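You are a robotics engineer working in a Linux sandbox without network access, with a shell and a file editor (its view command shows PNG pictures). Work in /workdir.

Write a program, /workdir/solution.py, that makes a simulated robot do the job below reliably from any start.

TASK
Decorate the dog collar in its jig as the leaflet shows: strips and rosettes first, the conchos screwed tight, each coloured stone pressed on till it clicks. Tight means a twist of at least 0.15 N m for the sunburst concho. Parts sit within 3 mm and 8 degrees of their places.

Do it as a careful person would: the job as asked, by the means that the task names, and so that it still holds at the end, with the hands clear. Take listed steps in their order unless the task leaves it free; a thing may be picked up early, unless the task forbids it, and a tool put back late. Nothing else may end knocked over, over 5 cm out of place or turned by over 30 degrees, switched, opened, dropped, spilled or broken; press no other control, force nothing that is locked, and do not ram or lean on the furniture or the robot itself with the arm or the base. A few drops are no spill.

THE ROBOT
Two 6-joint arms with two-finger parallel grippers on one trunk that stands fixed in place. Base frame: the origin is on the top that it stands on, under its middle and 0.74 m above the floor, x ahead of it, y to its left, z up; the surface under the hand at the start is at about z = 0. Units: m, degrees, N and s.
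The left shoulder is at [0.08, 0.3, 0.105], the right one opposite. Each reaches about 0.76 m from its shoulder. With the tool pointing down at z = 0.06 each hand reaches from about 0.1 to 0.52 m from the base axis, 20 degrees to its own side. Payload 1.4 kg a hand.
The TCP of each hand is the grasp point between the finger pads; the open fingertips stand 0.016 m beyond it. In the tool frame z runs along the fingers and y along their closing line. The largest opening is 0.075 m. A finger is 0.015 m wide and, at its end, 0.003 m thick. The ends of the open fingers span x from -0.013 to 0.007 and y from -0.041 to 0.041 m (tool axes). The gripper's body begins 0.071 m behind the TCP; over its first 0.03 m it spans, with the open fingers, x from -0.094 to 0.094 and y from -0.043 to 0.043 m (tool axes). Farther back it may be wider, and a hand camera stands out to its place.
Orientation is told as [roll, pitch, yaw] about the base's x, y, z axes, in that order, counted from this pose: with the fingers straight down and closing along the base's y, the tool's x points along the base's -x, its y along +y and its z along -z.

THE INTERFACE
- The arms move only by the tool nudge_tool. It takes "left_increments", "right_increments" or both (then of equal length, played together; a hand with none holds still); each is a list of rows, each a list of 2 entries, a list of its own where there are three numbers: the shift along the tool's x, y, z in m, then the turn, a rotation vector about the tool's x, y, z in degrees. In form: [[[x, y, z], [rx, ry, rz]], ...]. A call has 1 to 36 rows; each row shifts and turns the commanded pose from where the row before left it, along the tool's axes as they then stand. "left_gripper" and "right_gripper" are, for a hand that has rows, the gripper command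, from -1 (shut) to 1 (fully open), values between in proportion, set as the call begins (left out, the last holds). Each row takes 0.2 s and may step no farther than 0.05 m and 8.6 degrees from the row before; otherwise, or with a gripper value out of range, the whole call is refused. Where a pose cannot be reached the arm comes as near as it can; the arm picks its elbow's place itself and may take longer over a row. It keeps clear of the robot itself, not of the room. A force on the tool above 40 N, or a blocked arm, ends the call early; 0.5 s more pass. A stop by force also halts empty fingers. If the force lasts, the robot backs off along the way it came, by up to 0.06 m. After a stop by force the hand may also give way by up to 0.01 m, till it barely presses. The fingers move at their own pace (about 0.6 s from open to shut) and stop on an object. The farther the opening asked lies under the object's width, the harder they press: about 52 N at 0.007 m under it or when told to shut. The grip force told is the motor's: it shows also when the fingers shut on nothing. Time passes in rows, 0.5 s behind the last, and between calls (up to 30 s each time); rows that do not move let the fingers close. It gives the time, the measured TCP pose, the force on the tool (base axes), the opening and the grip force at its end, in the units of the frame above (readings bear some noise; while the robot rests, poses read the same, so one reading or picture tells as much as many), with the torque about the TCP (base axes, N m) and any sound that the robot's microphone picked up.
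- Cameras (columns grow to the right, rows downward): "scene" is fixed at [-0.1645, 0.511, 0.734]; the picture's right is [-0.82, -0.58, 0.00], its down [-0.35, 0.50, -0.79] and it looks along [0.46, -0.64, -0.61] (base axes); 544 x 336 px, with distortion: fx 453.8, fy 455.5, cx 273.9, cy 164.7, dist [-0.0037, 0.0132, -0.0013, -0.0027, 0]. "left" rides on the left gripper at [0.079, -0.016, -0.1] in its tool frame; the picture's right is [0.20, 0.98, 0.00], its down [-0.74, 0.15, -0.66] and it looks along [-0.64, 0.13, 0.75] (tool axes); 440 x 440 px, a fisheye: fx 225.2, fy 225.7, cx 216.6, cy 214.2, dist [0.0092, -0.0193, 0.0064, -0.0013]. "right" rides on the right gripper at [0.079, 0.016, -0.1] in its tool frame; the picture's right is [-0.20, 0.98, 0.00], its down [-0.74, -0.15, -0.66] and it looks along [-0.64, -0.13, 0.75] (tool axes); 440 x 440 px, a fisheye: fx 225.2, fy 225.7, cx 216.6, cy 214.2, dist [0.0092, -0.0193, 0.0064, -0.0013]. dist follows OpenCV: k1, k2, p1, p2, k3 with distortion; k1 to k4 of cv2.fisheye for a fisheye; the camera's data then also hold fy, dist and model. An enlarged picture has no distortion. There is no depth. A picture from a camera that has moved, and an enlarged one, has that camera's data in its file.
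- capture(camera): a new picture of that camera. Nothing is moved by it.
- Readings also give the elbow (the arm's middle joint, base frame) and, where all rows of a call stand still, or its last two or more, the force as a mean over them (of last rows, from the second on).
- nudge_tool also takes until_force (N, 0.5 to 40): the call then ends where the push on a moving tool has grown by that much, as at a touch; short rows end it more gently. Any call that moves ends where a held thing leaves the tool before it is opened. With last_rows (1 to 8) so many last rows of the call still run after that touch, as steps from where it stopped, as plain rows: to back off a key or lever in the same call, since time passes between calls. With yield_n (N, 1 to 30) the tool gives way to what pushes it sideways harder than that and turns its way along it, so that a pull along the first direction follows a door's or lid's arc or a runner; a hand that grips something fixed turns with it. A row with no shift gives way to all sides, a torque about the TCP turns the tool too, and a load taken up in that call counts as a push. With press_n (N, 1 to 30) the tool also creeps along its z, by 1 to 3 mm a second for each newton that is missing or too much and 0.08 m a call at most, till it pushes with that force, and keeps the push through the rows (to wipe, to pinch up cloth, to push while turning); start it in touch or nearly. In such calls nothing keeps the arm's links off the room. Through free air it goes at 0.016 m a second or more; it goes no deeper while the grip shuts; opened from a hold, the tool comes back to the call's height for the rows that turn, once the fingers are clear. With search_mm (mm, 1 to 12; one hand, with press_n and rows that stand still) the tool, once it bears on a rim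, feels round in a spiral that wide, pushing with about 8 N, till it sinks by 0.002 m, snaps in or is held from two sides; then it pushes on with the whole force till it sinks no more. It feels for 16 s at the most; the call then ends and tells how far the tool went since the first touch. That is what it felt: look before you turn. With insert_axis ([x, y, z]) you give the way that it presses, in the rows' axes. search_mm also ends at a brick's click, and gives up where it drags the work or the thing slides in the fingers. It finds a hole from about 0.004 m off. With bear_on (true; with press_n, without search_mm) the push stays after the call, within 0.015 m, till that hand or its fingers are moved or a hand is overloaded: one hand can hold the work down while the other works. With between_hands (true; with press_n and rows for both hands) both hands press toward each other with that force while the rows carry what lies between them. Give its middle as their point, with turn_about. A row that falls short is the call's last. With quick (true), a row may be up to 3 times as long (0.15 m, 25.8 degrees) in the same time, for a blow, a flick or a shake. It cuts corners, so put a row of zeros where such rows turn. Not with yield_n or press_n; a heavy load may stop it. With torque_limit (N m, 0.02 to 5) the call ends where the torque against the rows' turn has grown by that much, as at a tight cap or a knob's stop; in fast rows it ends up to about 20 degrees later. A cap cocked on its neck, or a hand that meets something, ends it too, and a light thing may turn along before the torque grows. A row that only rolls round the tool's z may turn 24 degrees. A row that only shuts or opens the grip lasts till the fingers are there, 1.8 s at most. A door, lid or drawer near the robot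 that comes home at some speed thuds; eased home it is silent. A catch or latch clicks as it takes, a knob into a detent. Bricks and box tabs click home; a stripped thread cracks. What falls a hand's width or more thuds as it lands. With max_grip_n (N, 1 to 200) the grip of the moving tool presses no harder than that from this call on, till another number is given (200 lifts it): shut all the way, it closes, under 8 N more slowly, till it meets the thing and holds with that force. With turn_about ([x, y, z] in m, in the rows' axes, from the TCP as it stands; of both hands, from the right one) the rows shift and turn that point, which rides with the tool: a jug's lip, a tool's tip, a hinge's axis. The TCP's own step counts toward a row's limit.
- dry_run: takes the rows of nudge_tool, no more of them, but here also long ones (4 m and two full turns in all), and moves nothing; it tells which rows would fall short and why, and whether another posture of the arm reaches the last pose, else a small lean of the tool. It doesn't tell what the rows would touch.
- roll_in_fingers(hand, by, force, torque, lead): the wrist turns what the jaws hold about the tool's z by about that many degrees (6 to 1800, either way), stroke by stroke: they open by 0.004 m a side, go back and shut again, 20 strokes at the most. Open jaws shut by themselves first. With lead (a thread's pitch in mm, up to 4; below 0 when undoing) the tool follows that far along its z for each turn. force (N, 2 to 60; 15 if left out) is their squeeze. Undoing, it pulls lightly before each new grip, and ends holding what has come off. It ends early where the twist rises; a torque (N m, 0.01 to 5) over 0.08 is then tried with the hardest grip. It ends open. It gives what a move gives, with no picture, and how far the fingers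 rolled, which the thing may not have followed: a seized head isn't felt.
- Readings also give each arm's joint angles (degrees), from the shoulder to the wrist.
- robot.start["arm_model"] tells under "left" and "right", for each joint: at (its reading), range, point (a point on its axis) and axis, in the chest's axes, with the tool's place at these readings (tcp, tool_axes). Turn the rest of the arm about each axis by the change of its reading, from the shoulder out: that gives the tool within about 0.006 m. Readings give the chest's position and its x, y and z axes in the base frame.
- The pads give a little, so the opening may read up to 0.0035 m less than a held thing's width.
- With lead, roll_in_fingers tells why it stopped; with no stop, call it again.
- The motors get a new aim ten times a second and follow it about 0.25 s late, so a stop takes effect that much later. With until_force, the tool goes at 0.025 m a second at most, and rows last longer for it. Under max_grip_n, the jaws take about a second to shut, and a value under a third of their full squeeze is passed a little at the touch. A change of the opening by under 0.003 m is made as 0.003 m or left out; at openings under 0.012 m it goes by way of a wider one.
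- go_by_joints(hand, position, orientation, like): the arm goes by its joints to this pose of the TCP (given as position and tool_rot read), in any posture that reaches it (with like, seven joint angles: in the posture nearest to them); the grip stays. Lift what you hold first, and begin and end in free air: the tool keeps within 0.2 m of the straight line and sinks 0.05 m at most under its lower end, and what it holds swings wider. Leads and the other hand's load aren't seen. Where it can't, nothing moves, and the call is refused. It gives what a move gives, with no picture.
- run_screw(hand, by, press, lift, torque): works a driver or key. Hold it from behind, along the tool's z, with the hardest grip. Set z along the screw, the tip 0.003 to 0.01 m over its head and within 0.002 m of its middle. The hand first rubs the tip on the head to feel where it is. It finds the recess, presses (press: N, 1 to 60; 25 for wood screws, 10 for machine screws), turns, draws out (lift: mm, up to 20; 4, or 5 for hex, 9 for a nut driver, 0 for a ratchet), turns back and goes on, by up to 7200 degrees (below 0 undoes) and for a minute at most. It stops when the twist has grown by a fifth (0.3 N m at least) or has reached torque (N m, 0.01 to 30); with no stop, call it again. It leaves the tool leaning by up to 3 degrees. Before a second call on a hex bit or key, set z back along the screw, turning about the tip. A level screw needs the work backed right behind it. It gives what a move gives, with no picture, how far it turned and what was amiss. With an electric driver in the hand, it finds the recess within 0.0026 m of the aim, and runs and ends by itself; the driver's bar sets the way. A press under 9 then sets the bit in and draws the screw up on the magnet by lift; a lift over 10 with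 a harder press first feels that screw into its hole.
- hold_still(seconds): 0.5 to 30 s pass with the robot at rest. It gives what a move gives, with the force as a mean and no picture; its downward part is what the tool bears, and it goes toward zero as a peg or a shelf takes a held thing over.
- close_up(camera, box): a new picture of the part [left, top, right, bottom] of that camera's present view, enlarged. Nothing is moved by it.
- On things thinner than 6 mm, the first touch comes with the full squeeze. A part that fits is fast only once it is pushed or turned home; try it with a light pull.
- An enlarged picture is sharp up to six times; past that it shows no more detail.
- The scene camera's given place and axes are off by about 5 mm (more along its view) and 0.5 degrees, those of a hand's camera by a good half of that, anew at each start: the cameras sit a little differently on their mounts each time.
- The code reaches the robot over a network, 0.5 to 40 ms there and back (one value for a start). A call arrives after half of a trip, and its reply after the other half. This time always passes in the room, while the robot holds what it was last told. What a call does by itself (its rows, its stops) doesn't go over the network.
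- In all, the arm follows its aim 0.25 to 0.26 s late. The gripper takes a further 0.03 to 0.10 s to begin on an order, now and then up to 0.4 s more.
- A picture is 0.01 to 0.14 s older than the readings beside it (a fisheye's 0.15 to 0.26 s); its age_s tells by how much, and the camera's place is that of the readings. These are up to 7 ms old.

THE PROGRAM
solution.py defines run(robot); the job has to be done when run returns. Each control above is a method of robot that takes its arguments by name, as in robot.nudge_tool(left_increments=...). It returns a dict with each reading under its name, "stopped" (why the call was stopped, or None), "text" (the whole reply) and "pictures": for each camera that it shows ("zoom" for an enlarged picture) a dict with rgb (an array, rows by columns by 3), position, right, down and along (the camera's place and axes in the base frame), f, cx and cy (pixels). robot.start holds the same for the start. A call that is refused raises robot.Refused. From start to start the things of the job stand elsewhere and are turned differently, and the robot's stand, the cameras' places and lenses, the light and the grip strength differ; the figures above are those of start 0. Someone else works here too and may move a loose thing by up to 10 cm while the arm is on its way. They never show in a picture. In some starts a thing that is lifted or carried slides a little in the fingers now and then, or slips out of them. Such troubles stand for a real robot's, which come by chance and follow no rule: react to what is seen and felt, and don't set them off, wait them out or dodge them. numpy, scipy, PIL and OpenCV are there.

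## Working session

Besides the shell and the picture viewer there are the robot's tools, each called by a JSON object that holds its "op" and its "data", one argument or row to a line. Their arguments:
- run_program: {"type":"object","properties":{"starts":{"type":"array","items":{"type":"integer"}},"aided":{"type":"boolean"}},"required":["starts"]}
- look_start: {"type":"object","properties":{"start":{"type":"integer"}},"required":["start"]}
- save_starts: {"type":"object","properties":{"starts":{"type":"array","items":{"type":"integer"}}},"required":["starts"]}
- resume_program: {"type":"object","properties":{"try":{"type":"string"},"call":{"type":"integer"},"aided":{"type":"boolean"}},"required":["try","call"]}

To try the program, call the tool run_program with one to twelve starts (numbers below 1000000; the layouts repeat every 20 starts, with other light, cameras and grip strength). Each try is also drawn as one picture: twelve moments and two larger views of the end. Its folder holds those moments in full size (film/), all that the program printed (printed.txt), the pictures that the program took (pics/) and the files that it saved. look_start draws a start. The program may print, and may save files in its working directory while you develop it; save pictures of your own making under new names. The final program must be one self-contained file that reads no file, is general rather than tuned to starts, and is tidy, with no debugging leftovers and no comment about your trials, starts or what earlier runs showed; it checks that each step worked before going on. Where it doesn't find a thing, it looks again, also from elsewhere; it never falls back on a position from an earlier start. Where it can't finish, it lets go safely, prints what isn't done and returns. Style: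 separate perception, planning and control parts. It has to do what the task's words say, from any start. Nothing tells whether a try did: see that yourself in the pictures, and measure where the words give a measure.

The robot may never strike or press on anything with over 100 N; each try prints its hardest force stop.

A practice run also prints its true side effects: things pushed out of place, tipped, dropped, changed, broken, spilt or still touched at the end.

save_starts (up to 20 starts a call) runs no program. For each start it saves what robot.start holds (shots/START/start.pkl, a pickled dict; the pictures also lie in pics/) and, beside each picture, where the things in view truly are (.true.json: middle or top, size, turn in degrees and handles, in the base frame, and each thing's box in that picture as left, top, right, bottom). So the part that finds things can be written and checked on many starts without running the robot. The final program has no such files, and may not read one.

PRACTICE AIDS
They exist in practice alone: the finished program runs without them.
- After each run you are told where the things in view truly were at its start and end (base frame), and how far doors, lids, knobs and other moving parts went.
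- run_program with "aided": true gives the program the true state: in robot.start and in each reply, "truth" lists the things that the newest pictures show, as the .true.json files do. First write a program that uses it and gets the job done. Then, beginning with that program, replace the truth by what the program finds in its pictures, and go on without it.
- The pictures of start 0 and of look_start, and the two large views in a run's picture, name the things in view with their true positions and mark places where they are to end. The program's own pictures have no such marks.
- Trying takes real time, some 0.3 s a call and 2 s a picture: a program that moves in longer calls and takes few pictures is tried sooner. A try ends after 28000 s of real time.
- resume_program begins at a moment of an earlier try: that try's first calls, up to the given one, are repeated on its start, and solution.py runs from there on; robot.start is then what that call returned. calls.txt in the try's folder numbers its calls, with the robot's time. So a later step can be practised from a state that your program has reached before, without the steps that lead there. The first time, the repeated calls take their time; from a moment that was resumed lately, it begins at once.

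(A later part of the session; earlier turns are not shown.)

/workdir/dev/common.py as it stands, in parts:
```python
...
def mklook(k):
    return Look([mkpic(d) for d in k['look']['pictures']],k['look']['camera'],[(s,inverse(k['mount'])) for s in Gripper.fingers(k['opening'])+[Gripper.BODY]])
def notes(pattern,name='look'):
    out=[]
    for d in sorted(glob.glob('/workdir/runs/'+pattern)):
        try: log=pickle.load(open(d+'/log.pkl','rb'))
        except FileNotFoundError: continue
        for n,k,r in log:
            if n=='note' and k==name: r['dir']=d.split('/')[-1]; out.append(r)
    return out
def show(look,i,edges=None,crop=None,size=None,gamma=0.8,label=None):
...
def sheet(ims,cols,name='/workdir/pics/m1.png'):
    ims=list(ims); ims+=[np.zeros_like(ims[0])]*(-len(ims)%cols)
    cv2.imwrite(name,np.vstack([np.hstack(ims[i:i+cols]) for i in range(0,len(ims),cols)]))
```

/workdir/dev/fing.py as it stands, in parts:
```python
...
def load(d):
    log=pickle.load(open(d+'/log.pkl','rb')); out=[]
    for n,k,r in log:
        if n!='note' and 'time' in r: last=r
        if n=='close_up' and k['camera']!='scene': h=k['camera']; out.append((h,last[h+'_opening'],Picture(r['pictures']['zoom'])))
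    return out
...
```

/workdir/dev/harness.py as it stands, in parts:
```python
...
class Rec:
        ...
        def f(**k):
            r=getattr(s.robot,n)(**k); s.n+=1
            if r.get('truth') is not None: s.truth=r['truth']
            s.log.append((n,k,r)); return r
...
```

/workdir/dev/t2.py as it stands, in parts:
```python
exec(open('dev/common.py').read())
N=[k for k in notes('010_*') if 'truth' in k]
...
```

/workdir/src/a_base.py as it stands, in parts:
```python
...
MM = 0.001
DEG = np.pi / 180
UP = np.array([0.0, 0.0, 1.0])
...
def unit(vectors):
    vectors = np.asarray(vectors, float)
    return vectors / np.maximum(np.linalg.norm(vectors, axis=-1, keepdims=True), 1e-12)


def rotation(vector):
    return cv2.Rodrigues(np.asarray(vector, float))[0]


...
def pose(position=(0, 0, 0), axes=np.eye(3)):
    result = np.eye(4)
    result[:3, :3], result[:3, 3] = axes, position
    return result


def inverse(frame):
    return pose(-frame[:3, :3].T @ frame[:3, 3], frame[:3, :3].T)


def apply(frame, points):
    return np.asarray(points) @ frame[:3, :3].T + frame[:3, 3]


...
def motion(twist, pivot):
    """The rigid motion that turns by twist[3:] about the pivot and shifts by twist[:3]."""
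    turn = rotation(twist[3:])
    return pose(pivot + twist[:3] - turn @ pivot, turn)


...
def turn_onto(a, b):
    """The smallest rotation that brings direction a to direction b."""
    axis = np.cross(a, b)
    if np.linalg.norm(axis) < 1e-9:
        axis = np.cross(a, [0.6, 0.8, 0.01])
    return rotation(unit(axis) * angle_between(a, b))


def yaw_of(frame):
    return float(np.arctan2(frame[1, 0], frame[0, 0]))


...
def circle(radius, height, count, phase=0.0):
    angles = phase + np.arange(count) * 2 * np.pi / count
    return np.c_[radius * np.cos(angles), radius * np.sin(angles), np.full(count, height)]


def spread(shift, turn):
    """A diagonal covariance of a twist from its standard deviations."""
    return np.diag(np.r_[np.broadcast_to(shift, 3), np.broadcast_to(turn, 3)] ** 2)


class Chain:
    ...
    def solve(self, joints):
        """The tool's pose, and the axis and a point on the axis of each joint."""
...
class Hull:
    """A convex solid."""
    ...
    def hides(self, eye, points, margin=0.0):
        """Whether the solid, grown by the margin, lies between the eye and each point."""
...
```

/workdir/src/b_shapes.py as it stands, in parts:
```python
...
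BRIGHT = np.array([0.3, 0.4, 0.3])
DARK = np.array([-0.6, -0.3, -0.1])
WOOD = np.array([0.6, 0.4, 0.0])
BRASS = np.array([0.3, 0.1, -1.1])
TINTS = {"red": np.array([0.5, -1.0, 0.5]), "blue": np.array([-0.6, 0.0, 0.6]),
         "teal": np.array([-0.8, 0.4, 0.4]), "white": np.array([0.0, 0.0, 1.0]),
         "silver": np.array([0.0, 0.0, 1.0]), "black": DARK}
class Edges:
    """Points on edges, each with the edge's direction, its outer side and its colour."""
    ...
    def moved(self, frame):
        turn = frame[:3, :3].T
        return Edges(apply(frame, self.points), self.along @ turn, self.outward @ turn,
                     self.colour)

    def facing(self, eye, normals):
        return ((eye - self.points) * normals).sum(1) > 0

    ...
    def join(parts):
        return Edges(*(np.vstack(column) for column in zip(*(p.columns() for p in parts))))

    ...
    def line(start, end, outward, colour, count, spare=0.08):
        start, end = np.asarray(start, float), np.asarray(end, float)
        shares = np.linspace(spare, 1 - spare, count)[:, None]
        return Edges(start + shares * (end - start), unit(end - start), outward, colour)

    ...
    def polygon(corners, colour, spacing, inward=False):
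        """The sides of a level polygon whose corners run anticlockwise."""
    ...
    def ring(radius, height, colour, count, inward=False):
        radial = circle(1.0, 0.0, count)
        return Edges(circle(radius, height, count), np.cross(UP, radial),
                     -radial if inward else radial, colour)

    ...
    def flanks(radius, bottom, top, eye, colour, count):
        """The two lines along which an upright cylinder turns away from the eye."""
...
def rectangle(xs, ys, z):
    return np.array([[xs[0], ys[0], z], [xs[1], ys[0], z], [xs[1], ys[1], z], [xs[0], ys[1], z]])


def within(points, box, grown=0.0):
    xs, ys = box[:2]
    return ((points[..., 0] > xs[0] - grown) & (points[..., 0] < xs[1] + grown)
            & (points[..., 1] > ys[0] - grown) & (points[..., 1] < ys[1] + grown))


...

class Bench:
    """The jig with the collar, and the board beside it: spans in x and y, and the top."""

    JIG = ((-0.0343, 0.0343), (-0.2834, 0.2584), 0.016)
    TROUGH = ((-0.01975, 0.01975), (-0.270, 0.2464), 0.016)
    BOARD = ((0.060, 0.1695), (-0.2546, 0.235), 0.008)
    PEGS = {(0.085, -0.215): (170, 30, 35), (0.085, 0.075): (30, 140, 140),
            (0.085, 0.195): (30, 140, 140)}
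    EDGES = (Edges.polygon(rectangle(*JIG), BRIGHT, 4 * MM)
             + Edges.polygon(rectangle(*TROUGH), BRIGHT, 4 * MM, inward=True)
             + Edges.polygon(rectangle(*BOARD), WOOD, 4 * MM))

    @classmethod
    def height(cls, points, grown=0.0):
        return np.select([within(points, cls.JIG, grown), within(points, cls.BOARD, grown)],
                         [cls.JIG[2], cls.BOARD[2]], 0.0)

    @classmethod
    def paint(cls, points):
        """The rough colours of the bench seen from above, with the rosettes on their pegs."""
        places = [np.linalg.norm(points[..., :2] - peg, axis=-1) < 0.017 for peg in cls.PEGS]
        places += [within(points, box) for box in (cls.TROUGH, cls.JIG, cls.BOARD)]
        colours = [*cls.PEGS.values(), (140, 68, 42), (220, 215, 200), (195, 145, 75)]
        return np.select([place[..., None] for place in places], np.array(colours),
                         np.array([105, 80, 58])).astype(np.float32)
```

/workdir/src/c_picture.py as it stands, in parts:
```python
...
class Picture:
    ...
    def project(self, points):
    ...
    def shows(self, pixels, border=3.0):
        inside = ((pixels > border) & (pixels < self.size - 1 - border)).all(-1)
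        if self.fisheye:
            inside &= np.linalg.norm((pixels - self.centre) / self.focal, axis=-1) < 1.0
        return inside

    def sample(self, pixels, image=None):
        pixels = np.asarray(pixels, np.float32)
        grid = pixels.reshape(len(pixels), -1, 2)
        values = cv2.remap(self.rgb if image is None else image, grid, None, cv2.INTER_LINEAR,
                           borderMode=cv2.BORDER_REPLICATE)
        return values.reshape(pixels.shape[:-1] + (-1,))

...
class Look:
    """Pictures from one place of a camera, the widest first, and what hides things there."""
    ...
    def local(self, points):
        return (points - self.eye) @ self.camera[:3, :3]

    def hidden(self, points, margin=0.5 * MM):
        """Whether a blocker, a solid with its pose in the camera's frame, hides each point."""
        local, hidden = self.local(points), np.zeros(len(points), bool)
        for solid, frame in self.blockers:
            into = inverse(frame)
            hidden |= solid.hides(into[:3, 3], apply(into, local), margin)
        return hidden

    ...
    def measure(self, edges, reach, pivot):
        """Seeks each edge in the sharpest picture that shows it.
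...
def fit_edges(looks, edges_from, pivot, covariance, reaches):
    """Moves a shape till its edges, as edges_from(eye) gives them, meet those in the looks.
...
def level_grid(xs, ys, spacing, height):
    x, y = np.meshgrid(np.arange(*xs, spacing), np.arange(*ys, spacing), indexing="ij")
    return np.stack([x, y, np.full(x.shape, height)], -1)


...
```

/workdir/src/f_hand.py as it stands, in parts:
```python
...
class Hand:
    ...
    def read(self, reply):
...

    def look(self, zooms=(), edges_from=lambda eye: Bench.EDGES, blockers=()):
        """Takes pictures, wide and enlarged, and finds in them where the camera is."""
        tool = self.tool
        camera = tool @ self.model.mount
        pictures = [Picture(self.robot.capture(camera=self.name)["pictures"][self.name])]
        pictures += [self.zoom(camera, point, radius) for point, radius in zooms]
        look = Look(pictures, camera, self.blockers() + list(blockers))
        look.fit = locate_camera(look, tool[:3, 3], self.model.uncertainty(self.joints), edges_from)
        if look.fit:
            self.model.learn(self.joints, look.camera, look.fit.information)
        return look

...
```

View /workdir/pics/m1.png

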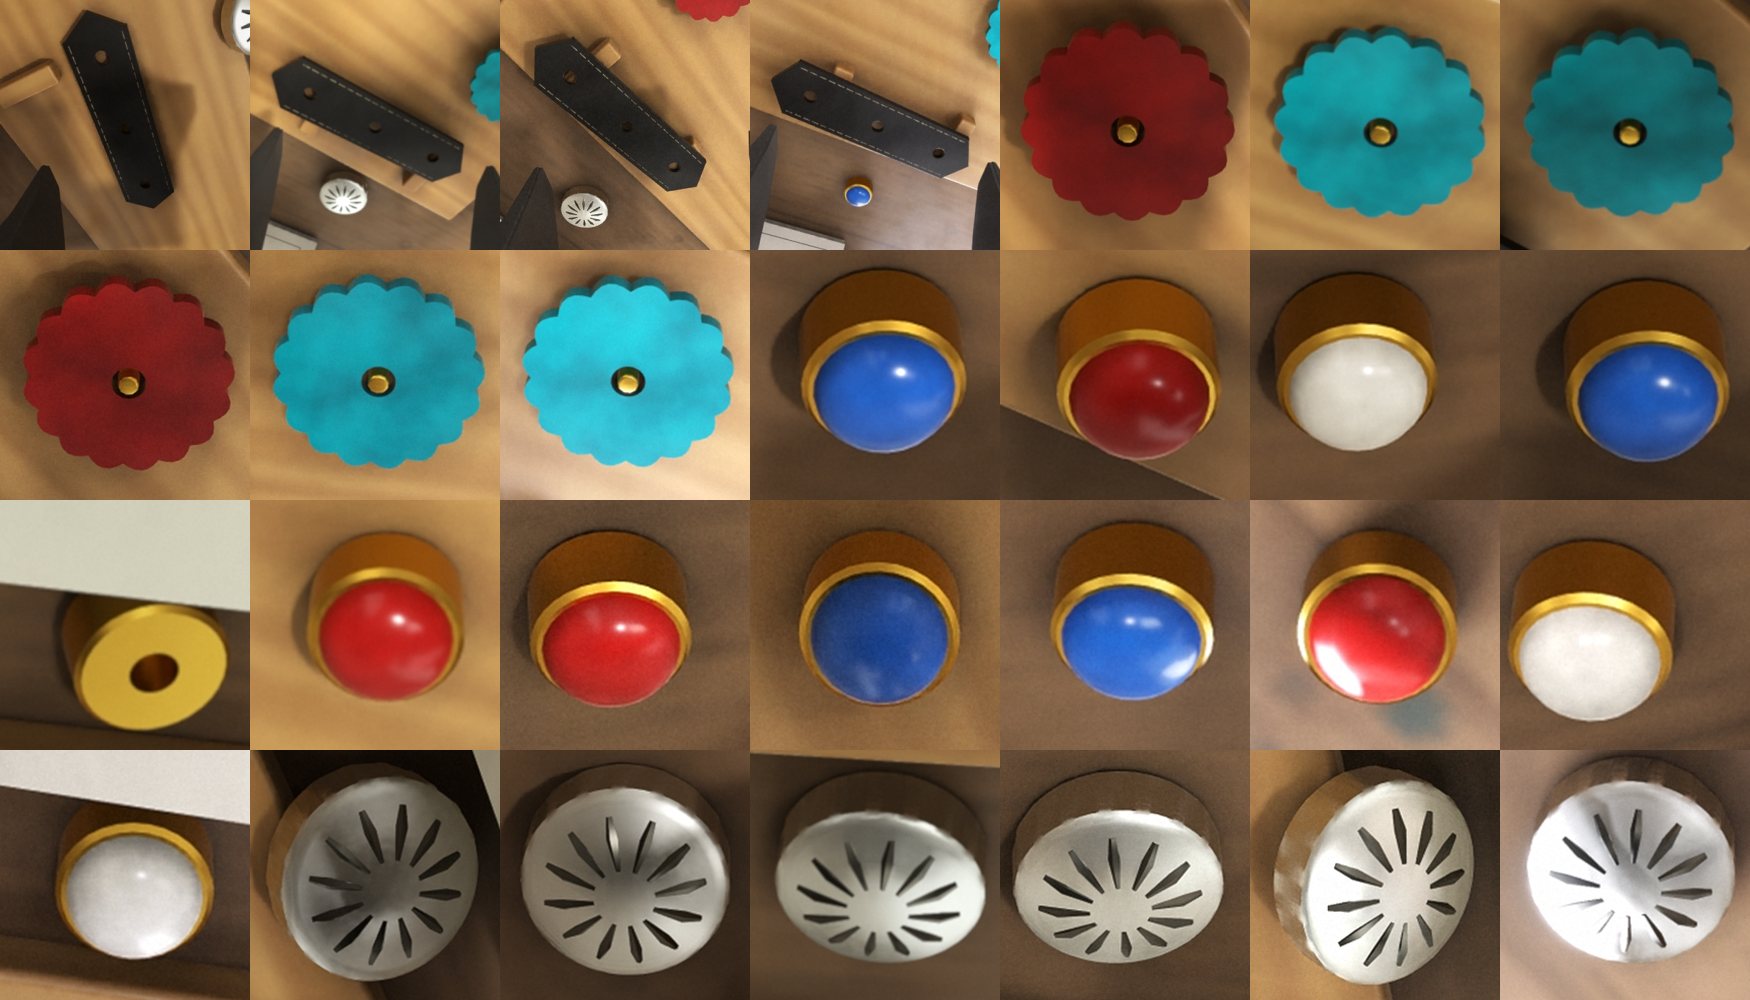

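```bash
cd /workdir; python3 - <<'E'
s=open('src/b_shapes.py').read()
i=s.index('class Bench:')
s=s[:i]+'''def prism_outline(top, bottom, eye):
    """The outline of a prism from the edges of its top and bottom faces."""
    wall_shows = top.facing(eye, top.outward)
    if eye[2] < bottom.points[0, 2]:
        wall_shows = ~wall_shows
    return top[~wall_shows] + bottom[wall_shows]


class Bench:
    """The jig and the board beside it: their spans in x and y, and their tops."""

    JIG = ((-0.0343, 0.0343), (-0.2834, 0.2584), 0.017)
    TROUGH = ((-0.01975, 0.01975), (-0.270, 0.2464), 0.017)
    BOARD = ((0.060, 0.1695), (-0.2546, 0.235), 0.008)
    PEGS = {(0.085, -0.215): (170, 30, 35), (0.085, 0.075): (30, 140, 140),
            (0.085, 0.195): (30, 140, 140)}

    def __init__(self):
        self.jig = Edges.polygon(rectangle(*self.JIG), BRIGHT, 4 * MM)
        self.foot = Edges.polygon(rectangle(*self.JIG[:2], 0.0), BRIGHT, 4 * MM)
        self.trough = Edges.polygon(rectangle(*self.TROUGH), BRIGHT, 4 * MM, inward=True)
        self.board = Edges.polygon(rectangle(*self.BOARD), WOOD, 4 * MM)

    def edges(self, eye):
        towards = eye - self.jig.points
        wall = (towards * self.jig.outward).sum(1) / towards[:, 2]
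        return (self.jig[(wall < 0) | (wall > 0.35)] + self.foot[wall > 0.35] + self.board
                + self.trough[~self.trough.facing(eye, self.trough.outward)])

    @classmethod
    def height(cls, points, grown=0.0):
        return np.select([within(points, cls.JIG, grown), within(points, cls.BOARD, grown)],
                         [cls.JIG[2], cls.BOARD[2]], 0.0)

    @classmethod
    def paint(cls, points):
        """The rough colours of the bench seen from above, with the rosettes on their pegs."""
        places = [np.linalg.norm(points[..., :2] - peg, axis=-1) < 0.017 for peg in cls.PEGS]
        places += [within(points, box) for box in (cls.TROUGH, cls.JIG, cls.BOARD)]
        colours = [*cls.PEGS.values(), (140, 68, 42), (220, 215, 200), (195, 145, 75)]
        return np.select([place[..., None] for place in places], np.array(colours),
                         np.array([105, 80, 58])).astype(np.float32)


class Pin:
    """A pin or post on the collar, with a chamfered head."""

    def __init__(self, y, radius, head, neck, top, colour):
        self.y, self.radius, self.head, self.neck, self.top = y, radius, head, neck, top
        self.colour = colour

    def edges(self, eye):
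        eye = eye - [0, self.y, 0]
        foot = Edges.ring(self.radius, Collar.TOP, self.colour, 16)
        head = Edges.ring(self.head, self.top, self.colour, 12)
        parts = (Edges.flanks(self.radius, Collar.TOP, self.neck, eye, self.colour, 6)
                 + foot[(unit(eye * [1, 1, 0]) * foot.outward).sum(1) > 0.4]
                 + head[(unit(eye * [1, 1, 0]) * head.outward).sum(1) < -0.6])
        return parts.moved(pose([0, self.y, 0]))


class Collar:
    """The strap in the jig, with its pins, posts and two rows of stitches."""

    TOP = 0.016
    PIN = (2.0 * MM, 1.1 * MM, 22.5 * MM, 24.5 * MM, np.array([-0.25, 1.0, -1.0]))
    POST = (2.5 * MM, 1.5 * MM, 24.0 * MM, 25.0 * MM, TINTS["silver"])
    PINS = (-0.160, -0.128, -0.096, 0.096, 0.128, 0.160)
    POSTS = (-0.054, 0.0, 0.054)

    def __init__(self):
        self.pins = ([Pin(y, *self.PIN) for y in self.PINS]
                     + [Pin(y, *self.POST) for y in self.POSTS])

    def edges(self, eye):
        return Edges.join([pin.edges(eye) for pin in self.pins])


class Stone:
    """A brass cup with a coloured dome. Every part's frame has z up from its underside."""

    name = "stone"
    RADIUS, BEZEL, SHOULDER, HEIGHT = 8 * MM, 7.6 * MM, 8.3 * MM, 12 * MM
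    DOME, DOME_CENTRE, HOLE = 6.9 * MM, 8.0 * MM, 2.4 * MM
    period = 0.0

    def __init__(self, colour):
        self.colour = colour
        self.semi_axes = np.array([self.DOME, self.DOME, self.HEIGHT - self.DOME_CENTRE])
        rings = [circle(np.cos(a), np.sin(a), 16) for a in np.linspace(0, 1.4, 5)]
        self.dome = Hull(np.vstack(rings) * self.semi_axes + self.DOME_CENTRE * UP)
        self.cup = Hull(np.vstack([circle(self.RADIUS, z, 24) for z in (0, self.BEZEL)]))
        self.solid = Hull(np.vstack([self.cup.corners, self.dome.corners]))

    def dome_edges(self, eye):
        centre, tint = self.DOME_CENTRE * UP, TINTS[self.colour]
        scaled = (eye - centre) / self.semi_axes
        near = 1 / np.linalg.norm(scaled)
        rim = Edges.ring(np.sqrt(1 - near ** 2), near, tint, 48)
        rim = rim.moved(pose(axes=turn_onto(UP, scaled)))
        rim = Edges(centre + rim.points * self.semi_axes, rim.along * self.semi_axes,
                    unit(rim.outward / self.semi_axes), tint)
        rise = (self.SHOULDER - self.DOME_CENTRE) / self.semi_axes[2]
        foot = Edges.ring(self.DOME * np.sqrt(1 - rise ** 2), self.SHOULDER, tint, 48)
        foot = foot[foot.facing(eye, (foot.points - centre) / self.semi_axes ** 2)]
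        edges = rim[rim.points[:, 2] > self.SHOULDER] + foot
        return edges[~self.cup.hides(eye, edges.points, -0.1 * MM)]

    def edges(self, eye):
        bezel = Edges.ring(self.RADIUS, self.BEZEL, BRASS, 40)
        base = Edges.ring(self.RADIUS, 0.0, BRASS, 40)
        wall = bezel.facing(eye, bezel.outward)
        cup = Edges.flanks(self.RADIUS, 0.0, self.BEZEL, eye, BRASS, 5)
        if eye[2] > 0:
            cup += base[wall] + bezel[~wall] + Edges(bezel.points, bezel.along, -UP, WOOD)[wall]
        else:
            cup += (Edges.ring(self.RADIUS, 0.0, np.array([0.5, 0.5, -1.0]), 40)
                    + Edges.ring(self.HOLE, 0.0, WOOD, 16, inward=True))
        return self.dome_edges(eye) + cup[~self.dome.hides(eye, cup.points, 0.3 * MM * (eye[2] > 0))]


class Concho:
    """A silver disc with twelve dark rays on its shallow dome."""

    name = "concho"
    RADIUS, RIM, SHOULDER, HEIGHT, HOLE = 13.5 * MM, 13.2 * MM, 8 * MM, 11 * MM, 2.5 * MM
    RAY = (3.8 * MM, 7.5 * MM, 11.3 * MM, 0.65 * MM)
    RAY_HEIGHTS = (10.8 * MM, 10.2 * MM, 9.0 * MM)
    period = np.pi / 6

    def __init__(self, colour="silver"):
        self.colour = colour
        self.solid = Hull(np.vstack([circle(self.RADIUS, 0, 24), circle(4 * MM, self.HEIGHT, 8),
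                                     circle(self.RADIUS, self.SHOULDER, 24)]))
        (inner, middle, outer, width), heights = self.RAY, self.RAY_HEIGHTS
        ray = Edges.join([Edges.line([end, 0.15 * side * width, z], [middle, side * width, heights[1]],
                                     [0, side, 0], DARK, 2, 0.3)
                          for end, z in ((inner, heights[0]), (outer, heights[2]))
                          for side in (-1, 1)])
        self.rays = Edges.join([ray.moved(pose(axes=rotation(k * self.period * UP)))
                                for k in range(12)])

    def edges(self, eye):
        silver = TINTS["silver"]
        if eye[2] < 0:
            return (Edges.ring(self.RADIUS, 0.0, silver, 60)
                    + Edges.ring(self.HOLE, 0.0, silver, 16, inward=True))
        return self.rays + Edges.ring(self.RIM, self.SHOULDER, silver, 72)


class Rosette:
    """A leather disc with sixteen scallops."""

    name = "rosette"
    RADIUS, SCALLOP, HEIGHT, HOLE = 18 * MM, 1.3 * MM, 3 * MM, 3 * MM
    period = np.pi / 8

    def __init__(self, colour):
        self.colour = colour
        self.solid = Hull(np.vstack([circle(self.RADIUS, z, 16) for z in (0, self.HEIGHT)]))
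        angles = (np.arange(16)[:, None] + np.linspace(-0.34, 0.34, 5)).ravel() * self.period
        points, ahead = self.border(angles), self.border(angles + 1e-4)
        along = unit(ahead - points)
        self.bottom = Edges(points, along, np.cross(along, UP), TINTS[colour])
        self.top = self.bottom.moved(pose(self.HEIGHT * UP))

    def border(self, angles):
        radii = self.RADIUS - self.SCALLOP * (1 - np.abs(np.cos(8 * angles)))
        return np.c_[radii * np.cos(angles), radii * np.sin(angles), 0 * angles]

    def edges(self, eye):
        hole = Edges.ring(self.HOLE, self.HEIGHT * (eye[2] > 0), TINTS[self.colour], 16, True)
        edges = prism_outline(self.top, self.bottom, eye)
        clear = np.abs((unit(eye * [1, 1, 0]) * unit(edges.points * [1, 1, 0])).sum(1)) > 0.35
        return edges[clear | (np.abs(edges.points[:, 2] - self.HEIGHT * (eye[2] > 0)) < 1e-6)] + hole


class Strip:
    """A black leather strip along y with pointed ends and three holes."""

    name = "strip"
    RADIUS, SIDE, POINT, HEIGHT = 13 * MM, 40 * MM, 49 * MM, 3 * MM
    HOLE, PITCH = 2.5 * MM, 32 * MM
    period = np.pi

    def __init__(self, colour="black"):
        self.colour = colour
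        half = np.array([[self.RADIUS, -self.SIDE, 0], [self.RADIUS, self.SIDE, 0],
                         [0, self.POINT, 0]])
        self.bottom = Edges.polygon(np.vstack([half, -half]), DARK, 2 * MM)
        self.top = self.bottom.moved(pose(self.HEIGHT * UP))
        self.solid = Hull(np.vstack([half, -half, half + self.HEIGHT * UP, self.HEIGHT * UP - half]))
        self.holes = [Edges.join([Edges.ring(self.HOLE, z, DARK, 10, True).moved(pose([0, y, 0]))
                                  for y in (-self.PITCH, 0, self.PITCH)]) for z in (self.HEIGHT, 0)]

    def edges(self, eye):
        holes = prism_outline(*self.holes, eye)
        across = np.abs((unit((eye - holes.points) * [1, 1, 0]) * holes.outward).sum(1))
        return prism_outline(self.top, self.bottom, eye) + holes[across > 0.6]
'''
open('src/b_shapes.py','w').write(s)
s=open('src/f_hand.py').read()
s=s.replace("edges_from=lambda eye: Bench.EDGES","edges_from=Bench().edges")
open('src/f_hand.py','w').write(s)
E
cat >> dev/common.py <<'E'
def measure_idx(look,edges,reach,pivot):
    """dev version: returns index, pulls, offsets, steepness"""
    idx=np.arange(len(edges)); keep=~look.hidden(edges.points,0.7*MM); out=[]
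    for picture in sorted(look.pictures,key=lambda p:-p.focal[0]):
        shown=keep&picture.shows(picture.project(look.local(edges.points))); keep&=~shown
        if not shown.any(): continue
        r=Look([picture],look.camera).measure(edges[shown],reach,pivot); out.append(np.c_[r,idx[shown]])
    return np.vstack(out) if out else np.zeros((0,10))
def bundle(items,make,v0,sd,reaches,names=None):
    """items: dict(look, frame, cov, pivot); make(v,item)->shape with edges(eye); frames get refined"""
    v=np.array(v0,float); sd=np.array(sd,float)
    for it in items: it['tw']=np.zeros(6)
    for reach in reaches:
        H=np.diag(sd**-2.); g=-(v-v0)/sd**2; keep=[]; allr=[]; cache={}
        def shapes(it):
            key=it.get('key')
            if key not in cache: cache[key]=[make(v,it)]+[make(v+1e-3*np.eye(len(v))[j],it) for j in range(len(v))]
            return cache[key]
        for it in items:
            l=it['look']; F=motion(it['tw'],it['pivot'])@it['frame']; eye=apply(inverse(F),l.eye); S=shapes(it); e=S[0].edges(eye); ew=e.moved(F)
            r=measure_idx(l,ew,reach*MM,it['pivot']); it['n']=len(r); r=r[r[:,7]>2.5]; i=r[:,9].astype(int); D=[]
            for s in S[1:]:
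                e2=s.edges(eye); D.append((((e2.points-e.points)@F[:3,:3].T)[i]*r[:,:3]).sum(1)/1e-3 if len(e2)==len(e) else np.zeros(len(i)))
            A=r[:,:6]; B=np.clip(np.array(D).T,-40,40); y=r[:,6]; nz=np.maximum(0.5,r[:,8]/4); Pi=np.linalg.inv(it['cov']); st=np.zeros(6)
            for soft in (3,2,1,1):
                w=np.minimum(1,r[:,7]/6)/nz**2/(1+((y-A@st)/(soft*nz))**2); Haa=A.T@(A*w[:,None])+Pi; ga=A.T@(w*y)-Pi@it['tw']; st=np.linalg.solve(Haa,ga)
            Hab=A.T@(B*w[:,None]); X=np.linalg.solve(Haa,Hab); H+=B.T@(B*w[:,None])-Hab.T@X; g+=B.T@(w*y)-Hab.T@st; keep.append((st,X)); allr.append(y-A@st)
            it['support']=(abs(y-A@st)<0.8).sum()/max(it['n'],1); it['res']=(i,y-A@st,e)
        dv=np.linalg.solve(H,g); v+=dv
        for it,(st,X) in zip(items,keep): it['tw']=it['tw']+st-X@dv
    for it in items: it['fitted']=motion(it['tw'],it['pivot'])@it['frame']
    print('median res',np.median(abs(np.concatenate(allr))).round(3),'support',np.array([it['support'] for it in items]))
    print(' '.join('%s=%.2f(%.2f)'%t for t in zip(names or range(len(v)),v,np.sqrt(np.diag(np.linalg.inv(H))))))
    make(v,items[0]); return v
E
cat > dev/t3.py <<'E'
exec(open('dev/common.py').read())
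N=[k for k in notes('010_*') if k['ok']]
names='jx jy0 jy1 jz tx ty0 ty1 bx0 bx1 by0 by1 bz cz pr ph pn pt sr sh sn st y1 y2 y3 y4'.split()
v0=[34.3,-283.4,258.4,18,19.75,-270,246.4,60,169.5,-254.6,235,8,16,2,1.1,22.5,24.5,2.5,1.5,24,25,54,96,128,160]
sd=[1]*25; sd[11]=0.02; sd[-1]=0.02; sd[3]=sd[12]=3
class S:
    def __init__(s): s.b=Bench(); s.e=[];  s.c=Collar(); s.top=Collar.TOP
    def edges(s,eye): Collar.TOP=s.top; return s.b.edges(eye)+s.c.edges(eye)
def make(v,it):
    d=dict(zip(names,v*MM)); g=lambda t:[d[x] for x in t.split()]
    Bench.JIG=((-d['jx'],d['jx']),g('jy0 jy1'),d['jz']); Bench.TROUGH=((-d['tx'],d['tx']),g('ty0 ty1'),d['jz']); Bench.BOARD=(g('bx0 bx1'),g('by0 by1'),d['bz'])
    Collar.TOP=d['cz']; Collar.PIN=(*g('pr ph pn pt'),Collar.PIN[4]); Collar.POST=(*g('sr sh sn st'),Collar.POST[4]); Collar.PINS=g('y2 y3 y4')+[-x for x in g('y2 y3 y4')]; Collar.POSTS=(-d['y1'],0,d['y1'])
    return S()
items=[]
for k in N:
    l=mklook(k); items.append(dict(look=l,frame=np.eye(4),cov=spread(5*MM,DEG),pivot=(l.camera@inverse(k['mount']))[:3,3],k=k))
v=bundle(items,make,v0,sd,(3,2,1.5,1,1,0.6,0.6,0.4,0.3,0.3,0.3),names)
ims=[]; sh=make(v,None)
for it in items:
    it['k']['look']['camera']=it['look'].camera=inverse(it['fitted'])@it['look'].camera
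P=[it for it in items if it['k']['tag']=='pin']
sheet([show(it['look'],1,sh.edges(it['look'].eye),(it['k']['target'],0.008),220) for it in P],8)
pickle.dump([it['k'] for it in items],open('dev/n10.pkl','wb'))
E
time python3 dev/t3.py
```

```text
median res 0.154 support [0.98 0.96 0.97 0.82 0.81 0.91 0.86 0.92 0.91 0.96 0.91 0.88 0.99 0.92 0.95 0.99 0.98 0.99 0.87 0.85 0.82 0.89 0.89 0.85 0.93 0.92 0.95 0.98 0.91 0.96 0.93 0.92 0.91 0.81 0.75 0.83 0.9  0.92 0.95
 0.93 0.85 0.91 0.93 0.88 0.93 0.91 0.84 0.75 0.8  0.84 0.88 0.86 0.89 0.9  0.86 0.83 0.8  0.83 0.83]
jx=34.14(0.01) jy0=-283.27(0.08) jy1=257.68(0.08) jz=16.62(0.04) tx=20.04(0.01) ty0=-271.30(0.11) ty1=246.40(1.00) bx0=60.10(0.03) bx1=169.86(0.10) by0=-255.02(0.08) by1=234.30(0.07) bz=7.98(0.02) cz=14.53(0.05) pr=1.95(0.01) ph=1.71(0.03) pn=22.50(1.00) pt=20.95(0.08) sr=2.52(0.01) sh=1.76(0.05) sn=24.00(1.00) st=22.09(0.10) y1=53.92(0.02) y2=95.98(0.03) y3=128.04(0.03) y4=160.00(0.02)
real	1m20.626s
user	1m19.893s
sys	0m0.896s
```

View /workdir/pics/m1.png

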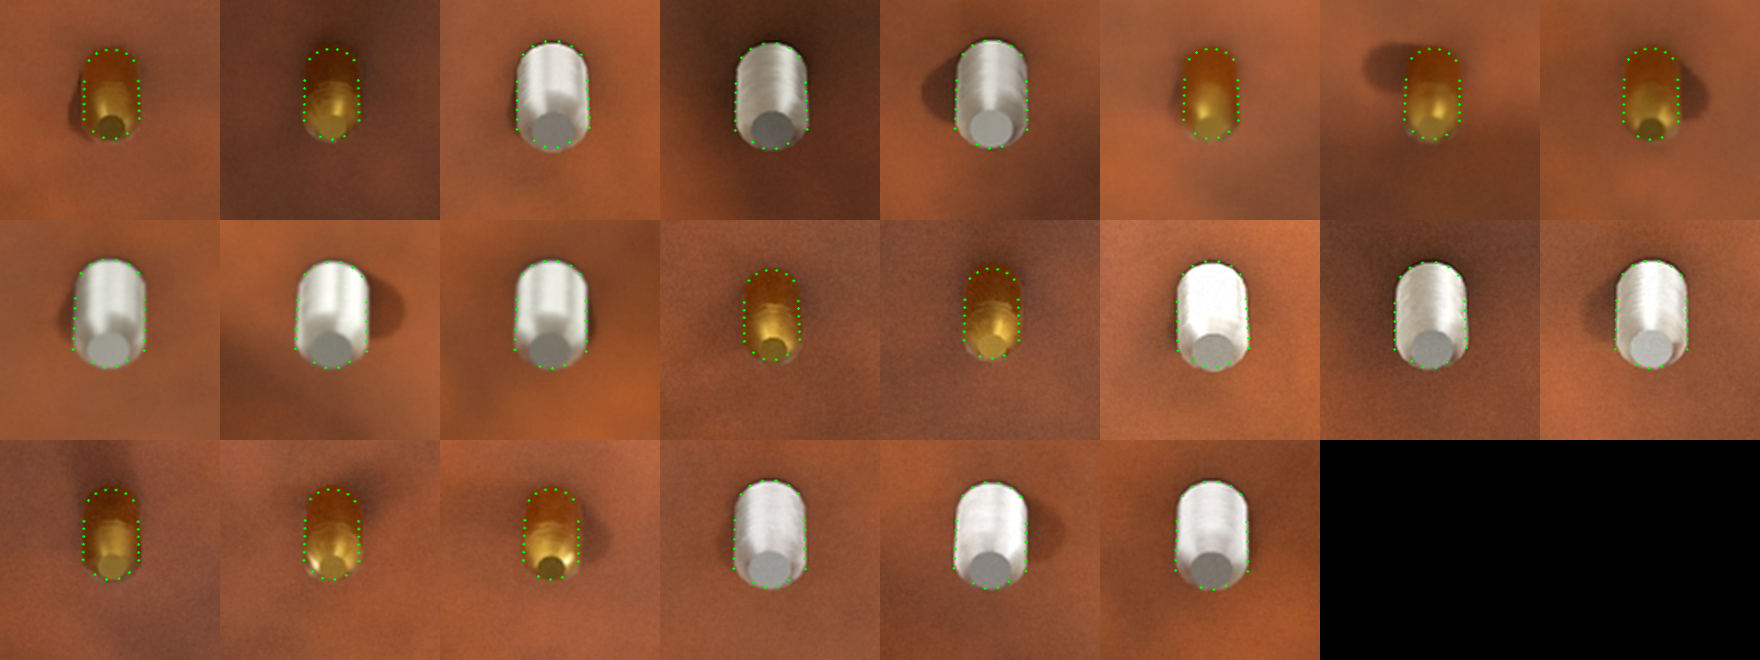

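```bash
cd /workdir; python3 - <<'E'
s=open('src/b_shapes.py').read()
s=s.replace("JIG = ((-0.0343, 0.0343), (-0.2834, 0.2584), 0.017)","JIG = ((-0.0341, 0.0341), (-0.2833, 0.2577), 0.0166)")
s=s.replace("TROUGH = ((-0.01975, 0.01975), (-0.270, 0.2464), 0.017)","TROUGH = ((-0.020, 0.020), (-0.2713, 0.2457), 0.0166)")
s=s.replace("BOARD = ((0.060, 0.1695), (-0.2546, 0.235), 0.008)","BOARD = ((0.0601, 0.1699), (-0.255, 0.2344), 0.008)")
i=s.index('class Pin:'); j=s.index('class Stone:')
s=s[:i]+'''class Pin:
    """A pin or post on the collar; above its neck it is chamfered."""

    def __init__(self, y, radius, neck, top, colour):
        self.y, self.radius, self.neck, self.top, self.colour = y, radius, neck, top, colour

    def edges(self, eye):
        eye = eye - [0, self.y, 0]
        foot, neck = (Edges.ring(self.radius, z, self.colour, 16) for z in (Collar.TOP, self.neck))
        nearness = foot.outward @ unit(eye * [1, 1, 0])
        edges = (Edges.flanks(self.radius, Collar.TOP, self.neck, eye, self.colour, 6)
                 + foot[nearness > 0.3] + neck[(nearness < -0.1) & (nearness > -0.8)])
        return edges.moved(pose([0, self.y, 0]))


class Collar:
    """The strap in the jig, with its pins, posts and two rows of stitches."""

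    TOP = 14.5 * MM
    PIN = (1.97 * MM, 20.3 * MM, 22.5 * MM, np.array([-0.25, 1.0, -1.0]))
    POST = (2.5 * MM, 21.0 * MM, 23.0 * MM, TINTS["silver"])
    PINS = (-0.160, -0.128, -0.096, 0.096, 0.128, 0.160)
    POSTS = (-0.054, 0.0, 0.054)

    def __init__(self):
        self.pins = ([Pin(y, *self.PIN) for y in self.PINS]
                     + [Pin(y, *self.POST) for y in self.POSTS])

    def edges(self, eye):
        return Edges.join([pin.edges(eye) for pin in self.pins])


'''+s[j:]
open('src/b_shapes.py','w').write(s)
E
cat > dev/t4.py <<'E'
exec(open('dev/common.py').read())
N=[k for k in pickle.load(open('dev/n10.pkl','rb')) if k['tag']=='pin']
from scipy.signal import find_peaks
A={-1:[],1:[]}
for k in N:
    l=mklook(k); y0=k['target'][1]
    g=level_grid((-0.0205,0.0205),(y0-0.06,y0+0.06),0.1*MM,Collar.TOP); p=l.pictures[2]; u=p.project(l.local(g)); im=p.sample(u)[...,2]
    ok=p.shows(u)&~l.hidden(g.reshape(-1,3)).reshape(g.shape[:2]); im=np.where(ok,im,0)
    out=[]
    for sl,sg in ((slice(20,70),-1),(slice(340,390),1)):
        v=ok[sl].all(0); prof=im[sl][:,v].mean(1); i=sl.start+prof.argmax(); x=g[i,0,0]
        line=gaussian_filter1d(im[i-2:i+3].mean(0),3); ys=g[0,:,1]; d=np.gradient(line); 
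        up=find_peaks(d*v,height=0.35*np.percentile(d[v],97),distance=30)[0]; dn=find_peaks(-d*v,height=0.35*np.percentile(d[v],97),distance=30)[0]
        A[sg].append((ys[up],ys[dn])); out+=[x/MM,np.median(np.diff(ys[up]))/MM]
for sg in A:
    up=np.concatenate([a for a,b in A[sg]]); dn=np.concatenate([b for a,b in A[sg]])
    P=np.arange(3,8,0.001)*MM; sc=[abs(np.exp(2j*np.pi*up/p).mean()) for p in P]; p=P[np.argmax(sc)]
    print(sg,np.array(out),p/MM,max(sc),np.angle(np.exp(2j*np.pi*up/p).mean())/2/np.pi*p/MM,np.angle(np.exp(2j*np.pi*dn/p).mean())/2/np.pi*p/MM,up.min(),up.max())
E
python3 dev/t4.py
cat > dev/t5.py <<'E'
exec(open('dev/common.py').read())
N=[k for k in pickle.load(open('dev/n10.pkl','rb')) if 'truth' in k]
def colour(k):
    l=mklook(k); p=l.pictures[1]; c=p.sample(p.project(l.local(k['target']+circle(0.004 if 'stone' in k['tag'] else 0.01,0.004*('stone' in k['tag']),8)))).mean(0)
    return 'red' if c[0]>2*c[1] else 'white' if c[2]<1.3*c[0] else 'blue' if 'stone' in k['tag'] else 'teal'
def go(tag,cls,attrs,sd,zoomr):
    items=[]
    for k in N:
        t=k['truth']
        if tag not in k['tag'] or t['tilt']>1: continue
        l=mklook(k); col=colour(k) if cls in(Stone,Rosette) else 'black' if cls is Strip else 'silver'; sh=cls(col); c=np.r_[k['target'][:2],t['foot_top_z'][0]]; best=None
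        for a in ([0] if cls is Stone else [(t['yaw']+90)*DEG] if cls is Strip else np.arange(4)*cls.period/4):
            F=pose(c,rotation(a*UP)); cov=spread([3*MM,3*MM,0.3*MM],np.array([0.2,0.2,5])*DEG)
            f=fit_edges([l],lambda eye:sh.edges(apply(inverse(F),eye)).moved(F),c,cov,np.array([2.5,1.5,1,0.6,0.4])*MM)
            if best is None or f.matched>best[0]: best=(f.matched,f.motion@F)
        F=best[1]; F=pose(np.r_[F[:2,3],c[2]],rotation(yaw_of(F)*UP))
        items.append(dict(look=l,frame=F,cov=spread([3*MM,3*MM,0.25*MM],np.array([0.15,0.15,5])*DEG),pivot=c,key=col,k=k))
    v0=np.concatenate([np.atleast_1d(getattr(cls,a)) for a in attrs])/MM; names=[a for a in attrs for _ in np.atleast_1d(getattr(cls,a))]
    def make(v,it):
        i=0
        for a in attrs:
            n=np.size(getattr(cls,a)); setattr(cls,a,v[i]*MM if n==1 else tuple(v[i:i+n]*MM)); i+=n
        return cls(it['key'])
    v=bundle(items,make,v0,np.ones(len(v0))*sd,(1.2,1,0.8,0.6,0.6,0.4,0.4,0.3,0.3),names)
    print(np.array([it['tw']/U for it in items]).T[2:5], [round(yaw_of(it['fitted'])/DEG,1) for it in items] if cls is not Stone else '')
    return [show(it['look'],1,make(v,it).edges(apply(inverse(it['fitted']),it['look'].eye)).moved(it['fitted']),(it['k']['target'],zoomr),340) for it in items[:3]]
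ims=go('stone',Stone,['RADIUS','BEZEL','SHOULDER','HEIGHT','DOME','DOME_CENTRE'],0.5,0.011)
ims+=go('concho',Concho,['RIM','SHOULDER','RAY','RAY_HEIGHTS'],1,0.016)
ims+=go('rosette',Rosette,['RADIUS','SCALLOP','HOLE'],1,0.02)[:2]
ims+=go('strip',Strip,['RADIUS','SIDE','POINT','HOLE','PITCH'],1,0.052)[:2]
sheet(ims,5)
E
time python3 dev/t5.py
```

```text
-1 [-16.8   4.   16.2   4. ] 4.009999999999889 0.9608671152220718 0.06594874401807954 -1.0105666996510205 -0.2165000000000004 0.20350000000000296
1 [-16.8   4.   16.2   4. ] 4.009999999999889 0.9645781732913264 0.0311080154310834 -1.0571297409682998 -0.21260000000000082 0.20360000000000297
median res 0.525 support [0.73 0.75 0.68 0.54 0.62 0.77 0.7  0.7  0.59]
RADIUS=8.00(0.50) BEZEL=7.60(0.50) SHOULDER=8.30(0.50) HEIGHT=12.90(0.35) DOME=7.17(0.02) DOME_CENTRE=7.11(0.35)
[[-0.39 -0.5  -0.8  -0.7  -0.18 -0.18 -0.11 -0.48 -0.05]
 [ 0.02  0.1   0.02  0.04  0.25 -0.03  0.21 -0.12 -0.01]
 [-0.27 -0.12 -0.21 -0.17 -0.17 -0.29 -0.16 -0.26 -0.23]] 
median res 0.314 support [0.8  0.88 0.87]
RIM=13.20(1.00) SHOULDER=8.00(1.00) RAY=2.64(0.16) RAY=8.12(0.09) RAY=11.57(0.13) RAY=0.82(0.02) RAY_HEIGHTS=11.48(0.05) RAY_HEIGHTS=10.48(0.04) RAY_HEIGHTS=8.86(0.07)
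[[ 2.27  2.21  1.61]
 [ 0.28  0.01  0.02]
 [-0.37 -0.65 -0.31]] [19.4, 21.6, 16.0]
median res 0.097 support [0.97 0.94 0.93 0.97 0.97 0.97]
RADIUS=18.29(0.01) SCALLOP=1.55(0.02) HOLE=3.00(1.00)
[[-0.21 -0.11 -0.23  0.28  0.03 -0.28]
 [ 0.01  0.04 -0.03  0.1   0.01 -0.09]
 [-0.02 -0.1  -0.09 -0.06 -0.11  0.01]] [11.2, 11.2, 11.2, 11.3, 11.3, 11.2]
median res 0.118 support [0.92 0.92 0.91 0.99]
RADIUS=12.85(0.02) SIDE=40.81(0.05) POINT=49.19(0.06) HOLE=2.96(0.03) PITCH=32.08(0.07)
[[ 0.19 -0.43  0.38 -0.13]
 [-0.06  0.02 -0.03 -0.  ]
 [ 0.01  0.17 -0.15  0.11]] [-9.2, 4.1, 5.9, -2.6]
real	0m2.397s
user	0m2.402s
sys	0m0.188s
```

View /workdir/pics/m1.png

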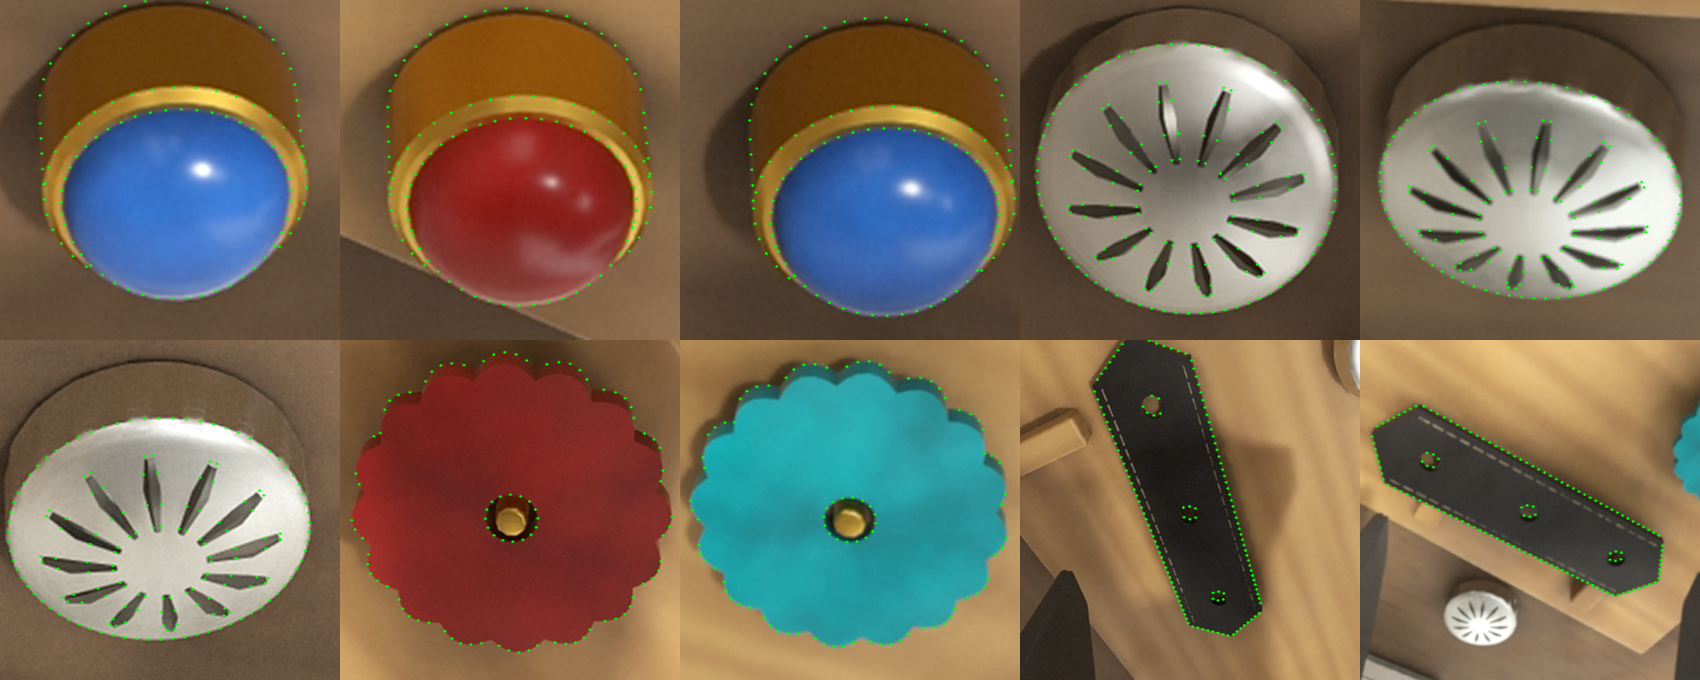

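```bash
cd /workdir; python3 - <<'E'
s=open('dev/t5.py').read()
s=s.replace('''        i=0
        for a in attrs:
            n=np.size(getattr(cls,a)); setattr(cls,a,v[i]*MM if n==1 else tuple(v[i:i+n]*MM)); i+=n
        return cls(it['key'])''','''        i=0; d={}
        for a in attrs:
            n=np.size(getattr(cls,a)); d[a]=v[i]*MM if n==1 else tuple(v[i:i+n]*MM); i+=n
        return type('X',(cls,),d)(it['key'])''')
open('dev/t5.py','w').write(s)
s=open('src/b_shapes.py').read()
s=s.replace('''    POSTS = (-0.054, 0.0, 0.054)

    def __init__(self):
        self.pins = ([Pin(y, *self.PIN) for y in self.PINS]
                     + [Pin(y, *self.POST) for y in self.POSTS])

    def edges(self, eye):
        return Edges.join([pin.edges(eye) for pin in self.pins])
''','''    POSTS = (-0.054, 0.0, 0.054)
    # A stitch: x and z of its middle, y of the first one, its half width and length, the pitch.
    STITCH = (16.5 * MM, 14.8 * MM, 1.51 * MM, 0.35 * MM, 1.46 * MM, 4.01 * MM)

    def __init__(self):
        self.pins = ([Pin(y, *self.PIN) for y in self.PINS]
                     + [Pin(y, *self.POST) for y in self.POSTS])
        x, z, first, width, length, pitch = self.STITCH
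        stitch = Edges.polygon(rectangle((-width, width), (-length, length), z),
                               np.array([-0.3, 0.6, 0.6]), 1.0)
        stitch.points = np.array([[0, -length, z], [width, 0, z], [0, length, z], [-width, 0, z]])
        self.stitches = Edges.join([stitch.moved(pose([side * x, first + k * pitch, 0]))
                                    for side in (-1, 1) for k in range(-52, 45)])

    def edges(self, eye):
        return Edges.join([self.stitches] + [pin.edges(eye) for pin in self.pins])
''')
open('src/b_shapes.py','w').write(s)
E
cat > dev/t6.py <<'E'
exec(open('dev/common.py').read())
N=[k for k in pickle.load(open('dev/n10.pkl','rb')) if k['tag']=='pin']
names='x z first w l pitch pr pn sr sn'.split()
v0=np.r_[Collar.STITCH,Collar.PIN[:2],Collar.POST[:2]]/MM
def make(v,it):
    v=v*MM
    return type('X',(Collar,),dict(STITCH=tuple(v[:6]),PIN=(v[6],v[7],*Collar.PIN[2:]),POST=(v[8],v[9],*Collar.POST[2:])))()
items=[]
for k in N:
    l=mklook(k); l.pictures=l.pictures[1:]; items.append(dict(look=l,frame=np.eye(4),cov=spread(0.2*MM,0.1*DEG),pivot=k['target'],k=k))
v=bundle(items,make,v0,np.ones(10),(0.6,0.5,0.4,0.3,0.3,0.3),names)
print(np.array([it['tw']/U for it in items]).T)
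E
python3 dev/t5.py; python3 dev/t6.py
```

```text
median res 0.228 support [0.85 0.91 0.86 0.78 0.72 0.85 0.85 0.81 0.66]
RADIUS=8.01(0.01) BEZEL=7.15(0.02) SHOULDER=7.75(0.03) HEIGHT=12.20(0.07) DOME=6.89(0.01) DOME_CENTRE=7.72(0.07)
[[ 0.12 -0.01 -0.39 -0.73  0.21  0.17  0.21  0.09  0.33]
 [-0.09 -0.07 -0.11  0.01  0.19 -0.04  0.18  0.04 -0.01]
 [-0.01  0.14  0.03 -0.13 -0.09 -0.1  -0.19 -0.1  -0.16]] 
median res 0.215 support [0.92 0.89 0.89]
RIM=13.53(0.05) SHOULDER=7.72(0.46) RAY=2.69(0.16) RAY=8.23(0.10) RAY=11.81(0.13) RAY=0.83(0.02) RAY_HEIGHTS=11.25(0.45) RAY_HEIGHTS=10.24(0.45) RAY_HEIGHTS=8.59(0.46)
[[ 0.14  0.26 -0.41]
 [ 0.06  0.03 -0.05]
 [ 0.04 -0.41 -0.03]] [19.5, 21.6, 16.1]
median res 0.083 support [0.97 0.96 0.96 0.97 0.97 0.97]
RADIUS=18.27(0.01) SCALLOP=1.55(0.02) HOLE=2.95(0.01)
[[-0.1  -0.02 -0.13  0.38  0.13 -0.18]
 [ 0.02  0.03 -0.03  0.1   0.   -0.1 ]
 [-0.03 -0.11 -0.1  -0.08 -0.13 -0.  ]] [11.2, 11.2, 11.2, 11.3, 11.3, 11.2]
median res 0.118 support [0.92 0.92 0.91 0.99]
RADIUS=12.85(0.02) SIDE=40.81(0.05) POINT=49.19(0.06) HOLE=2.96(0.03) PITCH=32.08(0.07)
[[ 0.19 -0.43  0.38 -0.13]
 [-0.06  0.02 -0.03 -0.  ]
 [ 0.01  0.17 -0.15  0.11]] [-9.2, 4.1, 5.9, -2.6]
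median res 0.226 support [0.91 0.88 0.96 0.95 0.95 0.83 0.85 0.82 0.95 0.83 0.9  0.93 0.88 0.96 0.93 0.96 0.86 0.88 0.94 0.99 0.93 0.95]
x=16.47(0.00) z=14.35(0.02) first=1.55(0.01) w=0.39(0.00) l=1.49(0.00) pitch=4.01(0.00) pr=1.96(0.01) pn=20.02(0.05) sr=2.54(0.01) sn=20.95(0.05)
[[-0.11 -0.27  0.08 -0.12 -0.07  0.01 -0.03 -0.05 -0.07  0.02  0.06 -0.06 -0.38  0.12 -0.14 -0.07 -0.15 -0.11 -0.04  0.04 -0.   -0.02]
 [-0.02 -0.23  0.06  0.05  0.05 -0.04  0.24 -0.03 -0.05 -0.23 -0.16  0.05 -0.37  0.04  0.03  0.06  0.08  0.08 -0.02 -0.05 -0.11 -0.09]
 [ 0.17  0.42 -0.    0.25 -0.06 -0.05 -0.2   0.02 -0.   -0.17 -0.22  0.13  0.61 -0.1   0.34 -0.07  0.05  0.01 -0.03 -0.13  0.08 -0.18]
 [-0.01  0.   -0.07 -0.08  0.01  0.11 -0.11 -0.05 -0.05  0.03  0.07 -0.04 -0.08 -0.05 -0.13 -0.01 -0.16  0.03 -0.16  0.02  0.03 -0.08]
 [ 0.02  0.18 -0.04  0.13 -0.07 -0.09  0.13 -0.15 -0.08 -0.09 -0.11 -0.03  0.35 -0.07  0.1  -0.07  0.1   0.1  -0.06 -0.08 -0.05 -0.2 ]
 [-0.03 -0.   -0.03 -0.03  0.03  0.01 -0.09 -0.03 -0.01 -0.02  0.05 -0.02 -0.14 -0.02 -0.02  0.03  0.17 -0.01 -0.1   0.08 -0.04 -0.07]]
```

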